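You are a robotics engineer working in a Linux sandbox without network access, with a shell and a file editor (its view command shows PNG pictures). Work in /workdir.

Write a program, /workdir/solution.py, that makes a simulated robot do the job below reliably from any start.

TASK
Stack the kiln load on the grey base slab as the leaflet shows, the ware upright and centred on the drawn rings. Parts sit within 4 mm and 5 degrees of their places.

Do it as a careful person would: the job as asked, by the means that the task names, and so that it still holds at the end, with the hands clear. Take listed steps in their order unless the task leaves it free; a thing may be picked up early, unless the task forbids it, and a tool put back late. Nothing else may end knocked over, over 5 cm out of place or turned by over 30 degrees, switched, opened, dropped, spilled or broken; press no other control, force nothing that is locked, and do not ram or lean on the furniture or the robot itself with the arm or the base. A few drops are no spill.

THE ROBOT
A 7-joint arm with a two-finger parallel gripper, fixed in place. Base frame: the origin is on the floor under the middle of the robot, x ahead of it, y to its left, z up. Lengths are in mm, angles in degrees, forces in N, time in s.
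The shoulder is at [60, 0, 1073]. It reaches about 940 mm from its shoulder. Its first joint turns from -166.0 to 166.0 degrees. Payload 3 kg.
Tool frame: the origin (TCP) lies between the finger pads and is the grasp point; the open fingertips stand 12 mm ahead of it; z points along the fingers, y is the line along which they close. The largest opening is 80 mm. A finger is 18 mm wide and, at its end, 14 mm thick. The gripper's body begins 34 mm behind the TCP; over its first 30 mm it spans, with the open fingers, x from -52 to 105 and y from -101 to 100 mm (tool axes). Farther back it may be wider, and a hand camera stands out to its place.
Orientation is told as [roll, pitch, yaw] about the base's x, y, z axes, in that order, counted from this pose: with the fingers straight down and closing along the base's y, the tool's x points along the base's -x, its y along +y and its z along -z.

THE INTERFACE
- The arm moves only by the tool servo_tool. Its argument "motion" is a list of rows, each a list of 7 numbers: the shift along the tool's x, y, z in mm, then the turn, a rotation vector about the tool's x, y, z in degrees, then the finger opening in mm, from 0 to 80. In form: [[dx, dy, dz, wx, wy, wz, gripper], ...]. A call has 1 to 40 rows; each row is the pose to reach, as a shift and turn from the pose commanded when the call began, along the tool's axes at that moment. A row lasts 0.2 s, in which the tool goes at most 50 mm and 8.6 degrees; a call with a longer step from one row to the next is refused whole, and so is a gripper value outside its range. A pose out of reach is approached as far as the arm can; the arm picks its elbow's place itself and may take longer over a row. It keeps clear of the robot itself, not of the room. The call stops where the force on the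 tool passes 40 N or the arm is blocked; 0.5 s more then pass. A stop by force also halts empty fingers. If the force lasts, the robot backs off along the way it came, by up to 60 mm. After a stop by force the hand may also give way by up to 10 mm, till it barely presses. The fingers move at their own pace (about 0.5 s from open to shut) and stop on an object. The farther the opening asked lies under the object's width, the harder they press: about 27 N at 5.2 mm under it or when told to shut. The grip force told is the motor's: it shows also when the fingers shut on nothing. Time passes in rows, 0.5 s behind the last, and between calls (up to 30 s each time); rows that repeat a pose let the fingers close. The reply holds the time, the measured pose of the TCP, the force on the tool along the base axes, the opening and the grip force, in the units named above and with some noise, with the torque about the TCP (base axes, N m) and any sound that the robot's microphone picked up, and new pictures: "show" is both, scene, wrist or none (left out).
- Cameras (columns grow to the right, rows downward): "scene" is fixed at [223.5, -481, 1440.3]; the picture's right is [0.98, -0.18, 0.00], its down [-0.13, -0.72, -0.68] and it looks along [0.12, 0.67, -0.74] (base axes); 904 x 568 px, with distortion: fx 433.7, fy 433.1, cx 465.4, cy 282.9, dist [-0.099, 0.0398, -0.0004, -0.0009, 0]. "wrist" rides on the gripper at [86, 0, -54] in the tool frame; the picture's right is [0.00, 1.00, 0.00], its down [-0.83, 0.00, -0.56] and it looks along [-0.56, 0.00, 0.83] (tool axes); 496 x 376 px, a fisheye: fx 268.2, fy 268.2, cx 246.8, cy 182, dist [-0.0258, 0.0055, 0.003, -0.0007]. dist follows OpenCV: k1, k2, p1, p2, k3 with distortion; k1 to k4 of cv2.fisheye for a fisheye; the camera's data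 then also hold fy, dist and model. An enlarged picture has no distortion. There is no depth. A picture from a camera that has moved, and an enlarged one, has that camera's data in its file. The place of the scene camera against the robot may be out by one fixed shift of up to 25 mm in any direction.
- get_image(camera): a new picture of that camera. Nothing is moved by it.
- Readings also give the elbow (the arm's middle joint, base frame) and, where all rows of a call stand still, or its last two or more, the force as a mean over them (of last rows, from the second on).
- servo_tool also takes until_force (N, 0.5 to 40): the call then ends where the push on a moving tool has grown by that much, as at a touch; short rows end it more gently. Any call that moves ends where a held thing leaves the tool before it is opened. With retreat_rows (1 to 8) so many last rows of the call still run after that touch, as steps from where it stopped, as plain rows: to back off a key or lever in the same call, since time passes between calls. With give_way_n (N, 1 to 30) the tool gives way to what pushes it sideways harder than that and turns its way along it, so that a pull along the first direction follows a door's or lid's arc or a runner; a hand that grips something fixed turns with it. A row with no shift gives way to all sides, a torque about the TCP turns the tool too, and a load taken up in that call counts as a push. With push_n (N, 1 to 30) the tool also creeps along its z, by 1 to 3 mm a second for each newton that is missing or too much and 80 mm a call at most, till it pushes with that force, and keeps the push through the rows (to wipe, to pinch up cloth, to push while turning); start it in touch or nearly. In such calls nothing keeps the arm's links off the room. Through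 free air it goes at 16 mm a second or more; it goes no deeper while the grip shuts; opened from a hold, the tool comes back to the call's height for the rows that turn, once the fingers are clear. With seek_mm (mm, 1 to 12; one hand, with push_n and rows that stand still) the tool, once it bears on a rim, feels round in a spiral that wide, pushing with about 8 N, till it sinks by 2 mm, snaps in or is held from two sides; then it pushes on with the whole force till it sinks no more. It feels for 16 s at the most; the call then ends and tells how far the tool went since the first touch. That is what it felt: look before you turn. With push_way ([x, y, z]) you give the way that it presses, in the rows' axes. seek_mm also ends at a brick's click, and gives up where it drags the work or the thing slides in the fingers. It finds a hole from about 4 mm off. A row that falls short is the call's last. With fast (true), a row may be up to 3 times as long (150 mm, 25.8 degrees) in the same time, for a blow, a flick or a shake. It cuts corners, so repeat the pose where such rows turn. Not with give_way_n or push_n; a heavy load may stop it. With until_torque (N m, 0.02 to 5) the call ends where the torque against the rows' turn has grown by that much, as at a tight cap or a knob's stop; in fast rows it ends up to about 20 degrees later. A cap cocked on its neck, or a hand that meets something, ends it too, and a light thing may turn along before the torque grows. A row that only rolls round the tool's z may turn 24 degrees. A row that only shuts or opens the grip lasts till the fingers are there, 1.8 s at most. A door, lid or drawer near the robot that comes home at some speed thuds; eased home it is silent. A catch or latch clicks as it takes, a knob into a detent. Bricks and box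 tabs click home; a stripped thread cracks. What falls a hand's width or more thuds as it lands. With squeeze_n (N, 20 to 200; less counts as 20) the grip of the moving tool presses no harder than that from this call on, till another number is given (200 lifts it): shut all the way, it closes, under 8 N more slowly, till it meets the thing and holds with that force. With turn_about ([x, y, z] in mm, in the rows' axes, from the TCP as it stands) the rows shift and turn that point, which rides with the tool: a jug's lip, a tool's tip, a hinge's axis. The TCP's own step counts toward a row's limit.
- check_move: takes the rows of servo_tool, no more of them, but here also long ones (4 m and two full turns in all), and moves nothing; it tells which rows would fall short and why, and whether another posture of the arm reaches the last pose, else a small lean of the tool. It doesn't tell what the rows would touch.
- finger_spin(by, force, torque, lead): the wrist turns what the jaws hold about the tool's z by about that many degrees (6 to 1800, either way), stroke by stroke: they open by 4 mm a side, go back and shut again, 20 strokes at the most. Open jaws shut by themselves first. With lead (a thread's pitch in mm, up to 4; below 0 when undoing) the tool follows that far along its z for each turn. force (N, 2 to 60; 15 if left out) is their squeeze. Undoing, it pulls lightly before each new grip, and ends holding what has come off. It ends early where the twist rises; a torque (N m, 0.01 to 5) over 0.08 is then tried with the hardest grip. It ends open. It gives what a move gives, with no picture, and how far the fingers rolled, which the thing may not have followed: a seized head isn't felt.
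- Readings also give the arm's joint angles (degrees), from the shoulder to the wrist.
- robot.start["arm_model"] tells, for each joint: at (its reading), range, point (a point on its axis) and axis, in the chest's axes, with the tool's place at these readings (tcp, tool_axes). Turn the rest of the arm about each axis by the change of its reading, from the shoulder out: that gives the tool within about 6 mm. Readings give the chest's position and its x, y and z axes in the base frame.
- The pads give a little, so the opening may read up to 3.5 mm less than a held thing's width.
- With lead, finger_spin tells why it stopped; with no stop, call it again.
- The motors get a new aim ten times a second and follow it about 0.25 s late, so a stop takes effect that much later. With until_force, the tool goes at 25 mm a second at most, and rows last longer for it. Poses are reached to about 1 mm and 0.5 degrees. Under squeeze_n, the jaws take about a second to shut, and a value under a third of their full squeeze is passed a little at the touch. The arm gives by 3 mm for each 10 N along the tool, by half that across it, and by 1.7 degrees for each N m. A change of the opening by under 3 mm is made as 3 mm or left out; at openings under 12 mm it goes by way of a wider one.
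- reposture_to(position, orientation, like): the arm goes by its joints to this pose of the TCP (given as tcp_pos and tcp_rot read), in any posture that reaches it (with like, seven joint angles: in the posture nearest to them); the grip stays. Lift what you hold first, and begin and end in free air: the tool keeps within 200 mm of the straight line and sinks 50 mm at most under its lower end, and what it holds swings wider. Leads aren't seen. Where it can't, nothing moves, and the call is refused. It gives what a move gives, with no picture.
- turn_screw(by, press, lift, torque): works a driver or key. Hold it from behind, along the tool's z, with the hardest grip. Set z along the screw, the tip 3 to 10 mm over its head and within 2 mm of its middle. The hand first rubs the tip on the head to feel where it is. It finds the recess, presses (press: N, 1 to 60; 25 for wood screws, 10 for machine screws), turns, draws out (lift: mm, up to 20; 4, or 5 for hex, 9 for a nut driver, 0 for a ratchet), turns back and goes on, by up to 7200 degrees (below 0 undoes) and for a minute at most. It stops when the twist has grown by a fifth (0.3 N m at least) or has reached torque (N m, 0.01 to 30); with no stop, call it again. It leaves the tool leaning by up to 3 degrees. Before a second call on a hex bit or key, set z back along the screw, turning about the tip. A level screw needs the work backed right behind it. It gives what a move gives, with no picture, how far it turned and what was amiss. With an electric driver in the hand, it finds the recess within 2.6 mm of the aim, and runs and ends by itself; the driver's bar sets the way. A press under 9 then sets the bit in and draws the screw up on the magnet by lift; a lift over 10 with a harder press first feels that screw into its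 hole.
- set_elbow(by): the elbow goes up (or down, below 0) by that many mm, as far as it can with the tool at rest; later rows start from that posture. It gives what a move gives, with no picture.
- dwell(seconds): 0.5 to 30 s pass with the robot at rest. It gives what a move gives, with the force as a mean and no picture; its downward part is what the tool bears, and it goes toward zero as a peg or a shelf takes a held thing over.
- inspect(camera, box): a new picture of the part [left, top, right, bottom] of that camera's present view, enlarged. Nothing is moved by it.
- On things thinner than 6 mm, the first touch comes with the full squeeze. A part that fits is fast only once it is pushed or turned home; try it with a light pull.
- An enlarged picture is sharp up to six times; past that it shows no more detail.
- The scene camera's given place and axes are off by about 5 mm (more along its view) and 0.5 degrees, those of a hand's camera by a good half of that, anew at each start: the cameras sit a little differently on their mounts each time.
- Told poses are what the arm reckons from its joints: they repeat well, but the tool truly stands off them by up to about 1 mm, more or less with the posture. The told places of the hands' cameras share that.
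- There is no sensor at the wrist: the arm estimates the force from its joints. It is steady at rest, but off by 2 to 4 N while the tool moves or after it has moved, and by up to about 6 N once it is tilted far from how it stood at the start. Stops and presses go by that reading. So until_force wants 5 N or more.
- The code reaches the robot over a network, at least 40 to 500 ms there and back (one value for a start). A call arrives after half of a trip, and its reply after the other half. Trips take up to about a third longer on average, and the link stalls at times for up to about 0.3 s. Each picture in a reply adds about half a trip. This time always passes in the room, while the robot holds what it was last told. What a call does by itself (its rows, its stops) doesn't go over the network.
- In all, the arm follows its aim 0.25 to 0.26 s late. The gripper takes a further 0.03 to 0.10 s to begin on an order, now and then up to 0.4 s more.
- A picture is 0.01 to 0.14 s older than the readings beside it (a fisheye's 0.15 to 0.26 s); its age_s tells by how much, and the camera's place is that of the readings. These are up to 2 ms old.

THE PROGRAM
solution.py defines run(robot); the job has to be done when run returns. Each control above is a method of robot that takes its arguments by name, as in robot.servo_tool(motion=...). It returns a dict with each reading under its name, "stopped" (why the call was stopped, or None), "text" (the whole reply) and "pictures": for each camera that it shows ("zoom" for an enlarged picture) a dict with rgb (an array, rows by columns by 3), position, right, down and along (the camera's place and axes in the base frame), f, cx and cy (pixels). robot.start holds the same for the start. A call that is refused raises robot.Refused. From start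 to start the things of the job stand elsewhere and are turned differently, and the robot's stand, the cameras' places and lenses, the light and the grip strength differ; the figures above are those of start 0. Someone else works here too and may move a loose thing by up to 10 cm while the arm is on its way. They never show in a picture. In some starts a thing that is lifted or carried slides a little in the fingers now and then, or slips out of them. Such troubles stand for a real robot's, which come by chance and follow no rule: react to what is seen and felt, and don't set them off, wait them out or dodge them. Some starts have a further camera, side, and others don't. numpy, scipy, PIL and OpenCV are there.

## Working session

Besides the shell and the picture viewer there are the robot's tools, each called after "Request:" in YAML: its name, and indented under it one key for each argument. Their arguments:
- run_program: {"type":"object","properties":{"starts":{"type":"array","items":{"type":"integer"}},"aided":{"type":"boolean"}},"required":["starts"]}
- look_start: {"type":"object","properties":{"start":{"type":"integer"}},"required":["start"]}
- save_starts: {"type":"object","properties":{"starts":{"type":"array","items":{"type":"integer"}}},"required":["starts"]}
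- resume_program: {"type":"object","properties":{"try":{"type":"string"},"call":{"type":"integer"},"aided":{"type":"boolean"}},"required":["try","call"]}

Start 0 reads:
t: 0.0
tcp_pos: [259.5, 335.8, 1033.9]
tcp_rot: [0.0, 0.0, 0.0]
wrist_force: [0.0, 0.0, 0.0]
moment: [0.0, 0.0, 0.0]
finger_gap: 80.0
finger_force: 0.0
joint angles: [58.2, -25.0, 1.0, 150.1, 0.5, 54.9, 58.8]
elbow: [27.9, -49.0, 1393.9]
chest position: [-0.0, 0.1, 1073.0]
chest axes: [[1.0, 0.0004, 0.0], [-0.0004, 1.0, 0.0], [0.0, 0.0, 1.0]]
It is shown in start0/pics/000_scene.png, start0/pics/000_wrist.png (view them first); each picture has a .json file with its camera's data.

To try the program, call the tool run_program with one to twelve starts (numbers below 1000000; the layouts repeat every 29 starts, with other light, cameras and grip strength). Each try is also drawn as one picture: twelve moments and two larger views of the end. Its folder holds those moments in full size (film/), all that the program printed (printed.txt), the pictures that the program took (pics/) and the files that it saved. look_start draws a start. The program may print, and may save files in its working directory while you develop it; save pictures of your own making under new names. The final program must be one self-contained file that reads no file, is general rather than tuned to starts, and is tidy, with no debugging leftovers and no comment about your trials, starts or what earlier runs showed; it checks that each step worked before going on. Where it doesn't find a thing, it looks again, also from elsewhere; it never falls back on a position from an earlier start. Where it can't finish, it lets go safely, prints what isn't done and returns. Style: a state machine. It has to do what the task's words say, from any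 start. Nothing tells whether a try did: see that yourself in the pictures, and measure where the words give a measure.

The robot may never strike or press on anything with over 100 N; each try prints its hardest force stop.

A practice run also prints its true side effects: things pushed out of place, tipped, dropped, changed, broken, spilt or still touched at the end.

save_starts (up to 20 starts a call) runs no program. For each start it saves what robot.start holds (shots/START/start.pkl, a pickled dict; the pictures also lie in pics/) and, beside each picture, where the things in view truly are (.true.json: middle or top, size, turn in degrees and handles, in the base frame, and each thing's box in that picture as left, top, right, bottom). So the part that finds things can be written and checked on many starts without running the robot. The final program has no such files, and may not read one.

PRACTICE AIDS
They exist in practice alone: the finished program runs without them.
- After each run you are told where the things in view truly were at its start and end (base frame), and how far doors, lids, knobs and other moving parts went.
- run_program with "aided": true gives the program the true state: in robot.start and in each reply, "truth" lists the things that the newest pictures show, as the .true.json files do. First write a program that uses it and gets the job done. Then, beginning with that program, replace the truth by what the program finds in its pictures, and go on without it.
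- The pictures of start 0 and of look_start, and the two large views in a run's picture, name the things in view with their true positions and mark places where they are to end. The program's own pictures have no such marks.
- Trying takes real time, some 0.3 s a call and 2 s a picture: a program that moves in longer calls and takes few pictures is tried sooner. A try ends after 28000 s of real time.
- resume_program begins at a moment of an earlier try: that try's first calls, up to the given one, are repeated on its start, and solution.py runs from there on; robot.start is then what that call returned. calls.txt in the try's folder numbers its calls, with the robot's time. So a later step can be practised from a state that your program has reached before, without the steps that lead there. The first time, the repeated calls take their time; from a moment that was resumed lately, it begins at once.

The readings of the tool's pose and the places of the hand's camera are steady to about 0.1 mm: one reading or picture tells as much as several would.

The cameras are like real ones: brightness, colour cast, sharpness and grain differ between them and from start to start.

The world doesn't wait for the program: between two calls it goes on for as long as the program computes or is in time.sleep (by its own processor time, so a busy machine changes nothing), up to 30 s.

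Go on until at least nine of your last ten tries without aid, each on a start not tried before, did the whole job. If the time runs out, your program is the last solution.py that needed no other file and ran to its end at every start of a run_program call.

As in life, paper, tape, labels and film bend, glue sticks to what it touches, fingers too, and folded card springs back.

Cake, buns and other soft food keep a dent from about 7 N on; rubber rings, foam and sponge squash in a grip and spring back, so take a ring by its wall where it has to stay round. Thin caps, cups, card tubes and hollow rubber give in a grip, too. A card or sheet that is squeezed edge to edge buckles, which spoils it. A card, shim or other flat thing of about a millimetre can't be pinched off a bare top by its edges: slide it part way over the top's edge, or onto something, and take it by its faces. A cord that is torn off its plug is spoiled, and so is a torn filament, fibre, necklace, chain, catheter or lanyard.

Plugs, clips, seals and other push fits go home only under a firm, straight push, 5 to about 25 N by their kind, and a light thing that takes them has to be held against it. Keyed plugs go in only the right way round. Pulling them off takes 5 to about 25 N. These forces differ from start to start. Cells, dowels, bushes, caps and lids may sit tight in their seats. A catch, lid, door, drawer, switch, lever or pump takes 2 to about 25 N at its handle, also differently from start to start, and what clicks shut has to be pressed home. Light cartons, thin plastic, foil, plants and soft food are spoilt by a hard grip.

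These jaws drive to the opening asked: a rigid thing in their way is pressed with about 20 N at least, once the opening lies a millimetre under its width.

```bash
cd /workdir; ls -laR . | head -50; cat start0/pics/*.json; nproc; python3 -c "import cv2, scipy, numpy; print(cv2.__version__, scipy.__version__, numpy.__version__)"
```

```text
.:
total 16
drwxr-xr-x  4 agent agent 4096 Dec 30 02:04 .
drwxr-xr-x 22 root  root  4096 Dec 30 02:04 ..
drwxr-xr-x  2 agent agent 4096 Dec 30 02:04 pics
drwxr-xr-x  3 agent agent 4096 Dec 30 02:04 start0

./pics:
total 8
drwxr-xr-x 2 agent agent 4096 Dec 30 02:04 .
drwxr-xr-x 4 agent agent 4096 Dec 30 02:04 ..

./start0:
total 12
drwxr-xr-x 3 agent agent 4096 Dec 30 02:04 .
drwxr-xr-x 4 agent agent 4096 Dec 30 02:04 ..
drwxr-xr-x 2 agent agent 4096 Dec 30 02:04 pics

./start0/pics:
total 932
drwxr-xr-x 2 agent agent   4096 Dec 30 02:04 .
drwxr-xr-x 3 agent agent   4096 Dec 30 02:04 ..
-rw-r--r-- 1 agent agent    275 Jan  1  1970 000_scene.json
-rw-r--r-- 1 agent agent 690076 Jan  1  1970 000_scene.png
-rw-r--r-- 1 agent agent    270 Jan  1  1970 000_wrist.json
-rw-r--r-- 1 agent agent 243000 Jan  1  1970 000_wrist.png
{"position": [223.5, -481.0, 1440.3], "right": [0.984, -0.1783, 0.0], "down": [-0.1311, -0.7237, -0.6775], "along": [0.1208, 0.6666, -0.7355], "f": 433.7, "cx": 465.4, "cy": 282.9, "fy": 433.1, "dist": [-0.099, 0.0398, -0.0004, -0.0009, 0], "model": "radial", "age_s": 0.099}{"position": [172.3, 336.4, 1087.3], "right": [-0.0001, 1.0, -0.002], "down": [0.8266, 0.0012, 0.5628], "along": [0.5628, -0.0017, -0.8266], "f": 268.2, "cx": 246.8, "cy": 182.0, "fy": 268.2, "dist": [-0.0258, 0.0055, 0.003, -0.0007], "model": "fisheye", "age_s": 0.237}2
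4.12.0 1.16.1 2.3.5
```

View /workdir/start0/pics/000_scene.png

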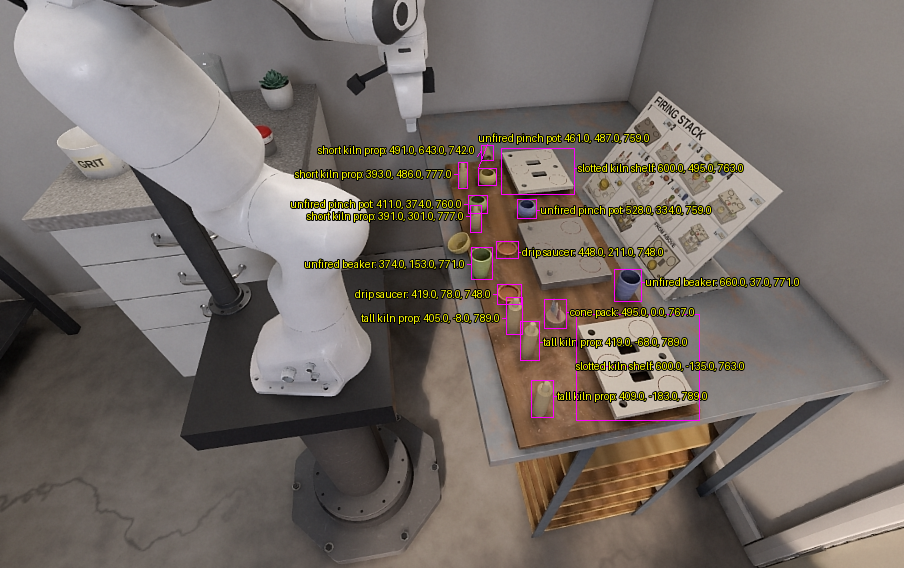

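View /workdir/start0/pics/000_wrist.png

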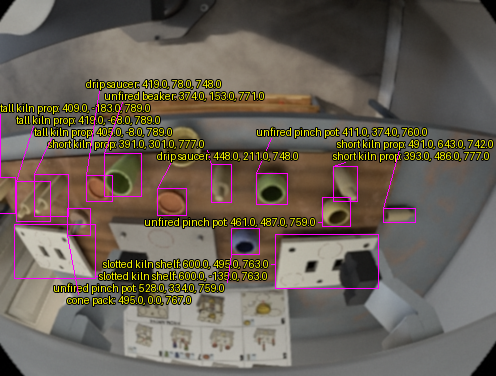

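Request:
save_starts:
  starts: [0,1,2,3,4,5,6,7,8,9,10,11,12,13,14]

```text
shots/0: start.pkl, pics/000_scene.true.json, pics/000_wrist.true.json
shots/1: start.pkl, pics/000_scene.true.json, pics/000_wrist.true.json
shots/2: start.pkl, pics/000_scene.true.json, pics/000_wrist.true.json
shots/3: start.pkl, pics/000_scene.true.json, pics/000_wrist.true.json
shots/4: start.pkl, pics/000_scene.true.json, pics/000_wrist.true.json
shots/5: start.pkl, pics/000_scene.true.json, pics/000_wrist.true.json
shots/6: start.pkl, pics/000_scene.true.json, pics/000_wrist.true.json
shots/7: start.pkl, pics/000_scene.true.json, pics/000_wrist.true.json
shots/8: start.pkl, pics/000_scene.true.json, pics/000_wrist.true.json
shots/9: start.pkl, pics/000_scene.true.json, pics/000_wrist.true.json
shots/10: start.pkl, pics/000_scene.true.json, pics/000_wrist.true.json
shots/11: start.pkl, pics/000_scene.true.json, pics/000_wrist.true.json
shots/12: start.pkl, pics/000_scene.true.json, pics/000_wrist.true.json
shots/13: start.pkl, pics/000_scene.true.json, pics/000_wrist.true.json
shots/14: start.pkl, pics/000_scene.true.json, pics/000_wrist.true.json
```

```bash
cd /workdir; ls -R shots | head -40; cat shots/0/pics/*scene.true.json
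```

```text
shots:
0
1
10
11
12
13
14
2
3
4
5
6
7
8
9

shots/0:
pics
start.pkl

shots/0/pics:
000_scene.json
000_scene.png
000_scene.true.json
000_wrist.json
000_wrist.png
000_wrist.true.json

shots/1:
pics
start.pkl

shots/1/pics:
000_scene.json
000_scene.png
000_scene.true.json
000_wrist.json
000_wrist.png
000_wrist.true.json
{"time_s": 0.0, "things": [{"name": "short kiln prop", "centre": [393.0, 486.0, 777.0], "size": [25.0, 25.0, 70.0], "yaw": 43.0, "tilt": 0, "foot_top_z": [742.0, 812.0], "box": [458, 162, 467, 188]}, {"name": "short kiln prop", "centre": [491.0, 643.0, 742.0], "size": [25.0, 25.0, 70.0], "yaw": -179.0, "tilt": 90, "foot_top_z": [725.0, 760.0], "box": [481, 145, 493, 160]}, {"name": "short kiln prop", "centre": [391.0, 301.0, 777.0], "size": [25.0, 25.0, 70.0], "yaw": 88.0, "tilt": 0, "foot_top_z": [742.0, 812.0], "box": [470, 205, 481, 232]}, {"name": "slotted kiln shelf", "centre": [600.0, 495.0, 763.0], "size": [190.0, 150.0, 11.0], "yaw": -90.0, "tilt": 0, "foot_top_z": [758.0, 769.0], "box": [501, 148, 574, 194]}, {"name": "tall kiln prop", "centre": [405.0, -8.0, 789.0], "size": [25.0, 25.0, 95.0], "yaw": -77.0, "tilt": 0, "foot_top_z": [742.0, 837.0], "box": [506, 297, 522, 334]}, {"name": "tall kiln prop", "centre": [419.0, -68.0, 789.0], "size": [25.0, 25.0, 95.0], "yaw": -154.0, "tilt": 0, "foot_top_z": [742.0, 837.0], "box": [520, 321, 539, 360]}, {"name": "tall kiln prop", "centre": [409.0, -183.0, 789.0], "size": [25.0, 25.0, 95.0], "yaw": -30.0, "tilt": 0, "foot_top_z": [742.0, 837.0], "box": [531, 380, 553, 417]}, {"name": "slotted kiln shelf", "centre": [600.0, -135.0, 763.0], "size": [190.0, 150.0, 11.0], "yaw": -90.0, "tilt": 0, "foot_top_z": [758.0, 769.0], "box": [576, 314, 699, 420]}, {"name": "unfired pinch pot", "centre": [528.0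, 334.0, 759.0], "size": [47.0, 48.0, 35.0], "yaw": 106.0, "tilt": 0, "foot_top_z": [742.0, 777.0], "box": [517, 199, 536, 218]}, {"name": "unfired pinch pot", "centre": [411.0, 374.0, 760.0], "size": [48.0, 48.0, 35.0], "yaw": 132.0, "tilt": 0, "foot_top_z": [742.0, 777.0], "box": [468, 195, 487, 213]}, {"name": "unfired pinch pot", "centre": [461.0, 487.0, 759.0], "size": [48.0, 48.0, 35.0], "yaw": -169.0, "tilt": 0, "foot_top_z": [742.0, 777.0], "box": [478, 168, 496, 185]}, {"name": "drip saucer", "centre": [448.0, 211.0, 748.0], "size": [48.0, 48.0, 13.0], "yaw": -177.0, "tilt": 0, "foot_top_z": [742.0, 755.0], "box": [496, 241, 518, 258]}, {"name": "unfired beaker", "centre": [374.0, 153.0, 771.0], "size": [45.0, 44.0, 58.0], "yaw": 78.0, "tilt": 0, "foot_top_z": [742.0, 800.0], "box": [471, 247, 492, 279]}, {"name": "drip saucer", "centre": [419.0, 78.0, 748.0], "size": [48.0, 48.0, 13.0], "yaw": -113.0, "tilt": 0, "foot_top_z": [742.0, 755.0], "box": [497, 284, 521, 304]}, {"name": "unfired beaker", "centre": [660.0, 37.0, 771.0], "size": [45.0, 44.0, 58.0], "yaw": 8.0, "tilt": 0, "foot_top_z": [742.0, 800.0], "box": [614, 269, 641, 301]}, {"name": "cone pack", "centre": [495.0, 0.0, 767.0], "size": [42.0, 42.0, 50.0], "yaw": 104.0, "tilt": 0, "foot_top_z": [742.0, 792.0], "box": [544, 299, 566, 328]}]}
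```

```bash
cd /workdir; python3 -c "
import pickle,numpy as np
d=pickle.load(open('shots/0/start.pkl','rb'))
for k,v in d.items():
    if k=='pictures':
        for c,p in v.items(): print(c,{a:(b if a!='rgb' else b.shape) for a,b in p.items()})
    else: print(k,v)
for i in range(15):
    d=pickle.load(open(f'shots/{i}/start.pkl','rb'))
    print(i,d['tcp_pos'],d['tcp_rot'],[(c,p['rgb'].shape,p['position'],p['f'],p.get('model')) for c,p in d['pictures'].items()])
"
```

```text
stopped None
text t: 0.0
tcp_pos: [259.5, 335.8, 1033.9]
tcp_rot: [0.0, 0.0, 0.0]
wrist_force: [0.0, 0.0, 0.0]
moment: [0.0, 0.0, 0.0]
finger_gap: 80.0
finger_force: 0.0
joint angles: [58.2, -25.0, 1.0, 150.1, 0.5, 54.9, 58.8]
elbow: [27.9, -49.0, 1393.9]
chest position: [-0.0, 0.1, 1073.0]
chest axes: [[1.0, 0.0004, 0.0], [-0.0004, 1.0, 0.0], [0.0, 0.0, 1.0]]
t 0.0
tcp_pos [259.5, 335.8, 1033.9]
tcp_rot [0.0, 0.0, 0.0]
wrist_force [0.0, 0.0, 0.0]
moment [0.0, 0.0, 0.0]
finger_gap 80.0
finger_force 0.0
joint angles [58.2, -25.0, 1.0, 150.1, 0.5, 54.9, 58.8]
elbow [27.9, -49.0, 1393.9]
chest position [-0.0, 0.1, 1073.0]
chest axes [[1.0, 0.0004, 0.0], [-0.0004, 1.0, 0.0], [0.0, 0.0, 1.0]]
scene {'position': array([ 223.5, -481. , 1440.3]), 'right': array([ 0.984 , -0.1783,  0.    ]), 'down': array([-0.1311, -0.7237, -0.6775]), 'along': array([ 0.1208,  0.6666, -0.7355]), 'f': 433.7, 'cx': 465.4, 'cy': 282.9, 'fy': 433.1, 'dist': array([-0.099 ,  0.0398, -0.0004, -0.0009,  0.    ]), 'model': 'radial', 'age_s': 0.099, 'rgb': (568, 904, 3)}
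wrist {'position': array([ 172.3,  336.4, 1087.3]), 'right': array([-1.e-04,  1.e+00, -2.e-03]), 'down': array([0.8266, 0.0012, 0.5628]), 'along': array([ 0.5628, -0.0017, -0.8266]), 'f': 268.2, 'cx': 246.8, 'cy': 182.0, 'fy': 268.2, 'dist': array([-0.0258,  0.0055,  0.003 , -0.0007]), 'model': 'fisheye', 'age_s': 0.237, 'rgb': (376, 496, 3)}
arm_model {'at': [58.22, -25.04, 1.04, 150.12, 0.54, 54.94, 58.83], 'range': [[-164.0, 164.0], [-99.0, 99.0], [-164.0, 164.0], [6.0, 174.0], [-164.0, 164.0], [-33.0, 179.0], [-209.0, 119.0]], 'point': [[60.0, 0.0, 0.0], [60.0, 0.0, 0.0], [-10.4, -113.7, 286.3], [27.6, -49.4, 321.2], [214.1, 260.5, 168.0], [214.1, 260.5, 168.0], [259.5, 335.8, 61.0]], 'axis': [[0.0, 0.0, 1.0], [-0.8501, 0.5267, 0.0], [-0.2229, -0.3598, 0.906], [-0.8586, 0.5126, -0.0077], [0.4233, 0.7003, -0.5748], [-0.8558, 0.5173, 0.0], [-0.0003, -0.0004, -1.0]], 'slides': [False, False, False, False, False, False, False], 'tcp': [259.5, 335.7, -39.0], 'tool_axes': [[-1.0, -0.0003, 0.0003], [-0.0003, 1.0, -0.0004], [-0.0003, -0.0004, -1.0]]}
0 [259.5, 335.8, 1033.9] [0.0, 0.0, 0.0] [('scene', (568, 904, 3), array([ 223.5, -481. , 1440.3]), 433.7, 'radial'), ('wrist', (376, 496, 3), array([ 172.3,  336.4, 1087.3]), 268.2, 'fisheye')]
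1 [377.7, 115.8, 1079.3] [0.0, 0.0, 0.1] [('scene', (568, 904, 3), array([  58.3,  628.2, 1284.8]), 413.2, 'radial'), ('wrist', (376, 496, 3), array([ 292.7,  115.1, 1132.5]), 268.2, 'fisheye')]
2 [175.5, 392.6, 1075.5] [-0.1, -0.1, 0.4] [('scene', (568, 904, 3), array([ 389.1,  637.1, 1278.2]), 341.8, 'radial'), ('wrist', (376, 496, 3), array([  88.2,  393. , 1128.6]), 268.2, 'fisheye')]
3 [526.8, -61.6, 1089.0] [0.0, 0.0, 0.0] [('scene', (568, 904, 3), array([ 408.9,  490.9, 1274.6]), 325.3, 'radial'), ('wrist', (376, 496, 3), array([ 440.7,  -60.9, 1142.6]), 268.2, 'fisheye')]
4 [382.8, 297.9, 1068.3] [0.0, 0.0, 0.0] [('scene', (568, 904, 3), array([ 220.4,  639.3, 1274.8]), 325.3, 'radial'), ('wrist', (376, 496, 3), array([ 295.5,  297.6, 1121.6]), 268.2, 'fisheye')]
5 [402.1, 83.2, 1085.3] [0.0, 0.0, 0.1] [('scene', (568, 904, 3), array([ 406.1, -627.4, 1283.9]), 368.3, 'radial'), ('wrist', (376, 496, 3), array([ 315.3,   82.3, 1138.5]), 268.2, 'fisheye')]
6 [426.6, 217.6, 1002.0] [0.0, 0.0, 0.1] [('scene', (568, 904, 3), array([ 396.1, -478.8, 1442.6]), 483.7, 'radial'), ('wrist', (376, 496, 3), array([ 340.1,  218.2, 1055.5]), 268.2, 'fisheye')]
7 [187.5, 333.2, 1048.2] [0.0, 0.1, 0.0] [('scene', (568, 904, 3), array([  52.5,  639.8, 1274.7]), 325.3, 'radial'), ('wrist', (376, 496, 3), array([ 100.9,  334.1, 1101.6]), 268.2, 'fisheye')]
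8 [472.1, 92.6, 995.8] [0.0, 0.0, 0.0] [('scene', (568, 904, 3), array([  58.6, -480.9, 1280.9]), 462.3, 'radial'), ('wrist', (376, 496, 3), array([ 386.9,   93.7, 1048.8]), 268.2, 'fisheye')]
9 [204.1, 331.6, 1084.2] [0.0, 0.0, -0.1] [('scene', (568, 904, 3), array([ 409.8, -630. , 1443.3]), 482.3, 'radial'), ('wrist', (376, 496, 3), array([ 117.5,  332.5, 1137.6]), 268.2, 'fisheye')]
10 [451.2, 178.1, 1024.2] [0.0, 0.0, 0.1] [('scene', (568, 904, 3), array([  70.6,  497.2, 1280.6]), 463.3, 'radial'), ('wrist', (376, 496, 3), array([ 364.1,  178.8, 1077.5]), 268.2, 'fisheye')]
11 [407.2, 264.1, 1036.1] [0.0, 0.0, 0.0] [('scene', (568, 904, 3), array([ 218.8,  641.3, 1433.1]), 429.5, 'radial'), ('wrist', (376, 496, 3), array([ 319.8,  264.6, 1089.5]), 268.2, 'fisheye')]
12 [439.5, -256.2, 990.6] [0.1, 0.0, 0.1] [('scene', (568, 904, 3), array([ 238.2,  636.2, 1284.1]), 499.4, 'radial'), ('wrist', (376, 496, 3), array([ 352.1, -256.2, 1043.7]), 268.2, 'fisheye')]
13 [540.2, -49.6, 1068.0] [0.0, 0.0, 0.0] [('scene', (568, 904, 3), array([ 412.5,  491.7, 1436.9]), 387.9, 'radial'), ('wrist', (376, 496, 3), array([ 454.8,  -50.5, 1121.5]), 268.2, 'fisheye')]
14 [-52.2, 411.0, 1081.8] [0.0, 0.0, 0.0] [('scene', (568, 904, 3), array([  54.5,  642. , 1434.2]), 425.5, 'radial'), ('wrist', (376, 496, 3), array([-137.5,  411.5, 1135.2]), 268.2, 'fisheye')]
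```

Request:
save_starts:
  starts: [15,16,17,18,19,20,21,22,23,24,25,26,27,28]

```text
shots/15: start.pkl, pics/000_scene.true.json, pics/000_wrist.true.json
shots/16: start.pkl, pics/000_scene.true.json, pics/000_wrist.true.json
shots/17: start.pkl, pics/000_scene.true.json, pics/000_wrist.true.json
shots/18: start.pkl, pics/000_scene.true.json, pics/000_wrist.true.json
shots/19: start.pkl, pics/000_scene.true.json, pics/000_wrist.true.json
shots/20: start.pkl, pics/000_scene.true.json, pics/000_wrist.true.json
shots/21: start.pkl, pics/000_scene.true.json, pics/000_wrist.true.json
shots/22: start.pkl, pics/000_scene.true.json, pics/000_wrist.true.json
shots/23: start.pkl, pics/000_scene.true.json, pics/000_wrist.true.json
shots/24: start.pkl, pics/000_scene.true.json, pics/000_wrist.true.json
shots/25: start.pkl, pics/000_scene.true.json, pics/000_wrist.true.json
shots/26: start.pkl, pics/000_scene.true.json, pics/000_wrist.true.json
shots/27: start.pkl, pics/000_scene.true.json, pics/000_wrist.true.json
shots/28: start.pkl, pics/000_scene.true.json, pics/000_wrist.true.json
```

```bash
cd /workdir; mkdir -p dev; cat > dev/mont.py <<'E'
import pickle,numpy as np,cv2,json
for k in range(0,29,6):
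    ims=[]
    for i in range(k,min(k+6,29)):
        d=pickle.load(open(f'shots/{i}/start.pkl','rb'))
        im=cv2.resize(d['pictures']['scene']['rgb'][:,:,::-1],(904,568)).copy()
        cv2.putText(im,str(i),(10,30),0,1,(0,0,255),2)
        ims.append(im)
    while len(ims)<6: ims.append(ims[0]*0)
    cv2.imwrite(f'dev/m{k}.jpg',np.vstack([np.hstack(ims[j:j+2]) for j in (0,2,4)]))
for i in range(29):
    d=pickle.load(open(f'shots/{i}/start.pkl','rb'))
    th=json.load(open(f'shots/{i}/pics/000_scene.true.json'))['things']
    print(i,list(d['pictures']),d['chest position'],len(th),[(t['name'][:12],t['centre'],t['yaw']) for t in th if 'shelf' in t['name'] or t['tilt']>5 or 'slab' in t['name']])
E
python3 dev/mont.py
```

```text
0 ['scene', 'wrist'] [-0.0, 0.1, 1073.0] 16 [('short kiln p', [491.0, 643.0, 742.0], -179.0), ('slotted kiln', [600.0, 495.0, 763.0], -90.0), ('slotted kiln', [600.0, -135.0, 763.0], -90.0)]
1 ['scene', 'wrist'] [-0.0, -0.1, 1073.1] 16 [('slotted kiln', [800.0, 495.0, 763.0], -90.0), ('slotted kiln', [800.0, -135.0, 763.0], -90.0), ('drip saucer', [556.0, 71.0, 747.0], -96.0), ('cone pack', [543.0, 255.0, 761.0], -177.0)]
2 ['scene', 'wrist'] [0.0, 0.1, 1073.0] 16 [('slotted kiln', [145.0, 845.0, 763.0], -45.0), ('slotted kiln', [590.0, 400.0, 763.0], -45.0), ('cone pack', [384.0, 245.0, 762.0], -85.0)]
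3 ['scene', 'wrist'] [0.1, -0.0, 1073.1] 16 [('slotted kiln', [650.0, 595.0, 763.0], -90.0), ('slotted kiln', [650.0, -35.0, 763.0], -90.0)]
4 ['scene', 'wrist'] [0.0, 0.1, 1073.0] 16 [('slotted kiln', [145.0, 774.0, 763.0], -45.0), ('slotted kiln', [590.0, 329.0, 763.0], -45.0), ('unfired pinc', [-70.0, 627.0, 752.0], 163.0), ('drip saucer', [201.0, 364.0, 745.0], -136.0), ('cone pack', [316.0, 241.0, 761.0], -41.0)]
5 ['scene', 'wrist'] [-0.2, -0.1, 1073.0] 16 [('slotted kiln', [600.0, 445.0, 763.0], -90.0), ('slotted kiln', [600.0, -185.0, 763.0], -90.0)]
6 ['scene', 'wrist'] [-0.0, -0.1, 1072.9] 16 [('short kiln p', [559.0, 699.0, 742.0], -3.0), ('slotted kiln', [750.0, 545.0, 763.0], -90.0), ('slotted kiln', [750.0, -85.0, 763.0], -90.0), ('drip saucer', [505.0, 254.0, 747.0], 50.0)]
7 ['scene', 'wrist'] [0.2, -0.1, 1073.0] 16 [('slotted kiln', [145.0, 845.0, 763.0], -45.0), ('slotted kiln', [590.0, 400.0, 763.0], -45.0)]
8 ['scene', 'wrist'] [-0.1, -0.1, 1073.2] 16 [('slotted kiln', [700.0, 495.0, 763.0], -90.0), ('slotted kiln', [700.0, -135.0, 763.0], -90.0)]
9 ['scene', 'wrist'] [-0.0, 0.0, 1073.0] 16 [('slotted kiln', [600.0, 495.0, 763.0], -90.0), ('slotted kiln', [600.0, -135.0, 763.0], -90.0)]
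10 ['scene', 'wrist'] [-0.2, -0.1, 1072.9] 16 [('slotted kiln', [750.0, 545.0, 763.0], -90.0), ('slotted kiln', [750.0, -85.0, 763.0], -90.0)]
11 ['scene', 'wrist'] [-0.0, -0.0, 1073.1] 16 [('slotted kiln', [216.0, 845.0, 763.0], -45.0), ('slotted kiln', [661.0, 400.0, 763.0], -45.0)]
12 ['scene', 'wrist'] [-0.3, -0.1, 1073.1] 16 [('slotted kiln', [750.0, 445.0, 763.0], -90.0), ('slotted kiln', [750.0, -185.0, 763.0], -90.0), ('unfired pinc', [496.0, -30.0, 752.0], 12.0)]
13 ['scene', 'wrist'] [-0.1, -0.2, 1073.0] 16 [('slotted kiln', [650.0, 545.0, 763.0], -90.0), ('slotted kiln', [650.0, -85.0, 763.0], -90.0)]
14 ['scene', 'wrist'] [-0.2, 0.2, 1073.0] 16 [('slotted kiln', [145.0, 774.0, 763.0], -45.0), ('slotted kiln', [590.0, 329.0, 763.0], -45.0), ('drip saucer', [372.0, 201.0, 747.0], -29.0)]
15 ['scene', 'wrist'] [0.1, 0.1, 1073.0] 16 [('slotted kiln', [216.0, 845.0, 763.0], -45.0), ('slotted kiln', [661.0, 400.0, 763.0], -45.0), ('unfired pinc', [308.0, 393.0, 752.0], -126.0)]
16 ['scene', 'wrist'] [-0.2, 0.1, 1073.0] 16 [('short kiln p', [-102.0, 806.0, 742.0], -131.0), ('slotted kiln', [110.0, 810.0, 763.0], -45.0), ('slotted kiln', [555.0, 364.0, 763.0], -45.0), ('drip saucer', [167.0, 399.0, 745.0], 121.0)]
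17 ['scene', 'wrist'] [-0.0, 0.1, 1072.9] 16 [('slotted kiln', [700.0, 595.0, 763.0], -90.0), ('slotted kiln', [700.0, -35.0, 763.0], -90.0)]
18 ['scene', 'wrist'] [-0.1, 0.0, 1073.1] 16 [('slotted kiln', [650.0, 445.0, 763.0], -90.0), ('slotted kiln', [650.0, -185.0, 763.0], -90.0)]
19 ['scene', 'wrist'] [0.1, -0.1, 1073.0] 16 [('slotted kiln', [700.0, 395.0, 763.0], -90.0), ('slotted kiln', [700.0, -235.0, 763.0], -90.0), ('unfired pinc', [443.0, 135.0, 752.0], -119.0), ('unfired pinc', [444.0, -40.0, 752.0], -24.0), ('drip saucer', [453.0, 55.0, 746.0], -40.0)]
20 ['scene', 'wrist'] [-0.0, 0.0, 1073.2] 16 [('slotted kiln', [110.0, 810.0, 763.0], -45.0), ('slotted kiln', [555.0, 364.0, 763.0], -45.0), ('drip saucer', [298.0, 271.0, 745.0], -141.0)]
21 ['scene', 'wrist'] [-0.2, 0.1, 1072.8] 16 [('slotted kiln', [74.0, 774.0, 763.0], -45.0), ('slotted kiln', [520.0, 329.0, 763.0], -45.0)]
22 ['scene', 'wrist'] [0.2, 0.1, 1073.0] 16 [('short kiln p', [89.0, 557.0, 742.0], -42.0), ('slotted kiln', [216.0, 845.0, 763.0], -45.0), ('slotted kiln', [661.0, 400.0, 763.0], -45.0), ('cone pack', [492.0, 207.0, 761.0], 55.0)]
23 ['scene', 'wrist'] [-0.1, 0.1, 1073.0] 16 [('slotted kiln', [700.0, 495.0, 763.0], -90.0), ('slotted kiln', [700.0, -135.0, 763.0], -90.0), ('drip saucer', [452.0, 365.0, 745.0], -9.0)]
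24 ['scene', 'wrist'] [-0.0, 0.0, 1073.0] 16 [('slotted kiln', [650.0, 445.0, 763.0], -90.0), ('slotted kiln', [650.0, -185.0, 763.0], -90.0), ('drip saucer', [401.0, 61.0, 745.0], -80.0)]
25 ['scene', 'wrist'] [-0.0, -0.0, 1072.9] 16 [('slotted kiln', [145.0, 845.0, 763.0], -45.0), ('slotted kiln', [590.0, 400.0, 763.0], -45.0), ('unfired pinc', [191.0, 435.0, 752.0], -112.0)]
26 ['scene', 'wrist'] [-0.1, -0.0, 1072.9] 16 [('slotted kiln', [750.0, 545.0, 763.0], -90.0), ('slotted kiln', [750.0, -85.0, 763.0], -90.0), ('unfired pinc', [493.0, 285.0, 752.0], -71.0), ('cone pack', [495.0, -42.0, 762.0], 131.0)]
27 ['scene', 'wrist'] [0.1, -0.1, 1072.9] 16 [('slotted kiln', [145.0, 774.0, 763.0], -45.0), ('slotted kiln', [590.0, 329.0, 763.0], -45.0)]
28 ['scene', 'wrist'] [0.0, 0.0, 1072.8] 16 [('slotted kiln', [750.0, 545.0, 763.0], -90.0), ('slotted kiln', [750.0, -85.0, 763.0], -90.0)]
```

```bash
cd /workdir; cat > solution.py <<'E'
import numpy as np
def run(robot):
    r=robot.inspect(camera='scene',box=[570,85,790,305])
    print(r['text'])
    print({k:v for k,v in r['pictures']['zoom'].items() if k!='rgb'}, r['pictures']['zoom']['rgb'].shape)
    r=robot.inspect(camera='scene',box=[620,85,740,205])
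    r=robot.inspect(camera='scene',box=[440,140,700,430])
    r=robot.inspect(camera='wrist',box=[120,280,300,376])
    print({k:v for k,v in r['pictures']['zoom'].items() if k!='rgb'}, r['pictures']['zoom']['rgb'].shape)
E
```

```text
(no output)
```

Request:
run_program:
  starts: [0]
  aided: true

```text
start 0: the program ran to its end; ended at 1 s after 4 calls; force stops 0; side effects: none; picture: runs/003_start0/film.png
truly, at the start (base frame, mm): short kiln prop middle [393.0, 486.0, 777.0], turned 43.0 degrees; short kiln prop middle [491.0, 643.0, 742.0], turned -179.0 degrees; short kiln prop middle [391.0, 301.0, 777.0], turned 88.0 degrees; slotted kiln shelf middle [600.0, 495.0, 763.0], turned -90.0 degrees; tall kiln prop middle [405.0, -8.0, 789.0], turned -77.0 degrees; tall kiln prop middle [419.0, -68.0, 789.0], turned -154.0 degrees; tall kiln prop middle [409.0, -183.0, 789.0], turned -30.0 degrees; slotted kiln shelf middle [600.0, -135.0, 763.0], turned -90.0 degrees; unfired pinch pot middle [528.0, 334.0, 759.0], turned 106.0 degrees; unfired pinch pot middle [411.0, 374.0, 760.0], turned 132.0 degrees; unfired pinch pot middle [461.0, 487.0, 759.0], turned -169.0 degrees; drip saucer middle [448.0, 211.0, 748.0], turned -177.0 degrees; unfired beaker middle [374.0, 153.0, 771.0], turned 78.0 degrees; drip saucer middle [419.0, 78.0, 748.0], turned -113.0 degrees; unfired beaker middle [660.0, 37.0, 771.0], turned 8.0 degrees; cone pack middle [495.0, 0.0, 767.0], turned 104.0 degrees
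truly, at the end (base frame, mm): short kiln prop middle [393.0, 486.0, 777.0], turned 43.0 degrees; short kiln prop middle [491.0, 643.0, 742.0], turned -179.0 degrees; short kiln prop middle [391.0, 301.0, 777.0], turned 88.0 degrees; slotted kiln shelf middle [600.0, 495.0, 763.0], turned -90.0 degrees; tall kiln prop middle [405.0, -8.0, 789.0], turned -77.0 degrees; tall kiln prop middle [419.0, -68.0, 789.0], turned -154.0 degrees; tall kiln prop middle [409.0, -183.0, 789.0], turned -30.0 degrees; slotted kiln shelf middle [600.0, -135.0, 763.0], turned -90.0 degrees; unfired pinch pot middle [528.0, 334.0, 759.0], turned 106.0 degrees; unfired pinch pot middle [411.0, 374.0, 760.0], turned 132.0 degrees; unfired pinch pot middle [461.0, 487.0, 759.0], turned -169.0 degrees; drip saucer middle [448.0, 211.0, 748.0], turned -177.0 degrees; unfired beaker middle [374.0, 153.0, 771.0], turned 78.0 degrees; drip saucer middle [419.0, 78.0, 748.0], turned -113.0 degrees; unfired beaker middle [660.0, 37.0, 771.0], turned 8.0 degrees; cone pack middle [495.0, 0.0, 767.0], turned 104.0 degrees
2.45 times; it has an f, cx and cy of its own
{'position': array([ 223.5, -481. , 1440.3]), 'right': array([ 0.984 , -0.1783,  0.    ]), 'down': array([-0.1311, -0.7237, -0.6775]), 'along': array([ 0.1208,  0.6666, -0.7355]), 'f': 1060.8, 'cx': -98.2, 'cy': 513.4, 'age_s': 0.066} (571, 904, 3)
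{'position': array([ 172.4,  336.3, 1087.2]), 'right': array([ 2.0e-04,  1.0e+00, -2.1e-03]), 'down': array([0.8266, 0.001 , 0.5627]), 'along': array([ 0.5628, -0.0019, -0.8266]), 'f': 545.1, 'cx': 358.8, 'cy': -132.2, 'age_s': 0.224} (496, 496, 3)
```

```bash
cd /workdir; ls -R runs; cat runs/003_start0/printed.txt | head -20; cat runs/003_start0/calls.txt
```

```text
runs:
003_start0

runs/003_start0:
calls.txt
film
film.png
pics
printed.txt
solution.py

runs/003_start0/film:
00_0s.png
01_0s.png
02_0s.png
03_0s.png
04_0s.png
05_0s.png
06_1s.png
07_1s.png
08_1s.png
09_1s.png
10_1s.png
11_1s.png

runs/003_start0/pics:
000_scene.json
000_scene.png
000_wrist.json
000_wrist.png
001_zoom.json
001_zoom.png
002_zoom.json
002_zoom.png
003_zoom.json
003_zoom.png
004_zoom.json
004_zoom.png
2.45 times; it has an f, cx and cy of its own
{'position': array([ 223.5, -481. , 1440.3]), 'right': array([ 0.984 , -0.1783,  0.    ]), 'down': array([-0.1311, -0.7237, -0.6775]), 'along': array([ 0.1208,  0.6666, -0.7355]), 'f': 1060.8, 'cx': -98.2, 'cy': 513.4, 'age_s': 0.066} (571, 904, 3)
{'position': array([ 172.4,  336.3, 1087.2]), 'right': array([ 2.0e-04,  1.0e+00, -2.1e-03]), 'down': array([0.8266, 0.001 , 0.5627]), 'along': array([ 0.5628, -0.0019, -0.8266]), 'f': 545.1, 'cx': 358.8, 'cy': -132.2, 'age_s': 0.224} (496, 496, 3)
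1 0.1 s inspect
2 0.3 s inspect
3 0.6 s inspect
4 0.9 s inspect
```

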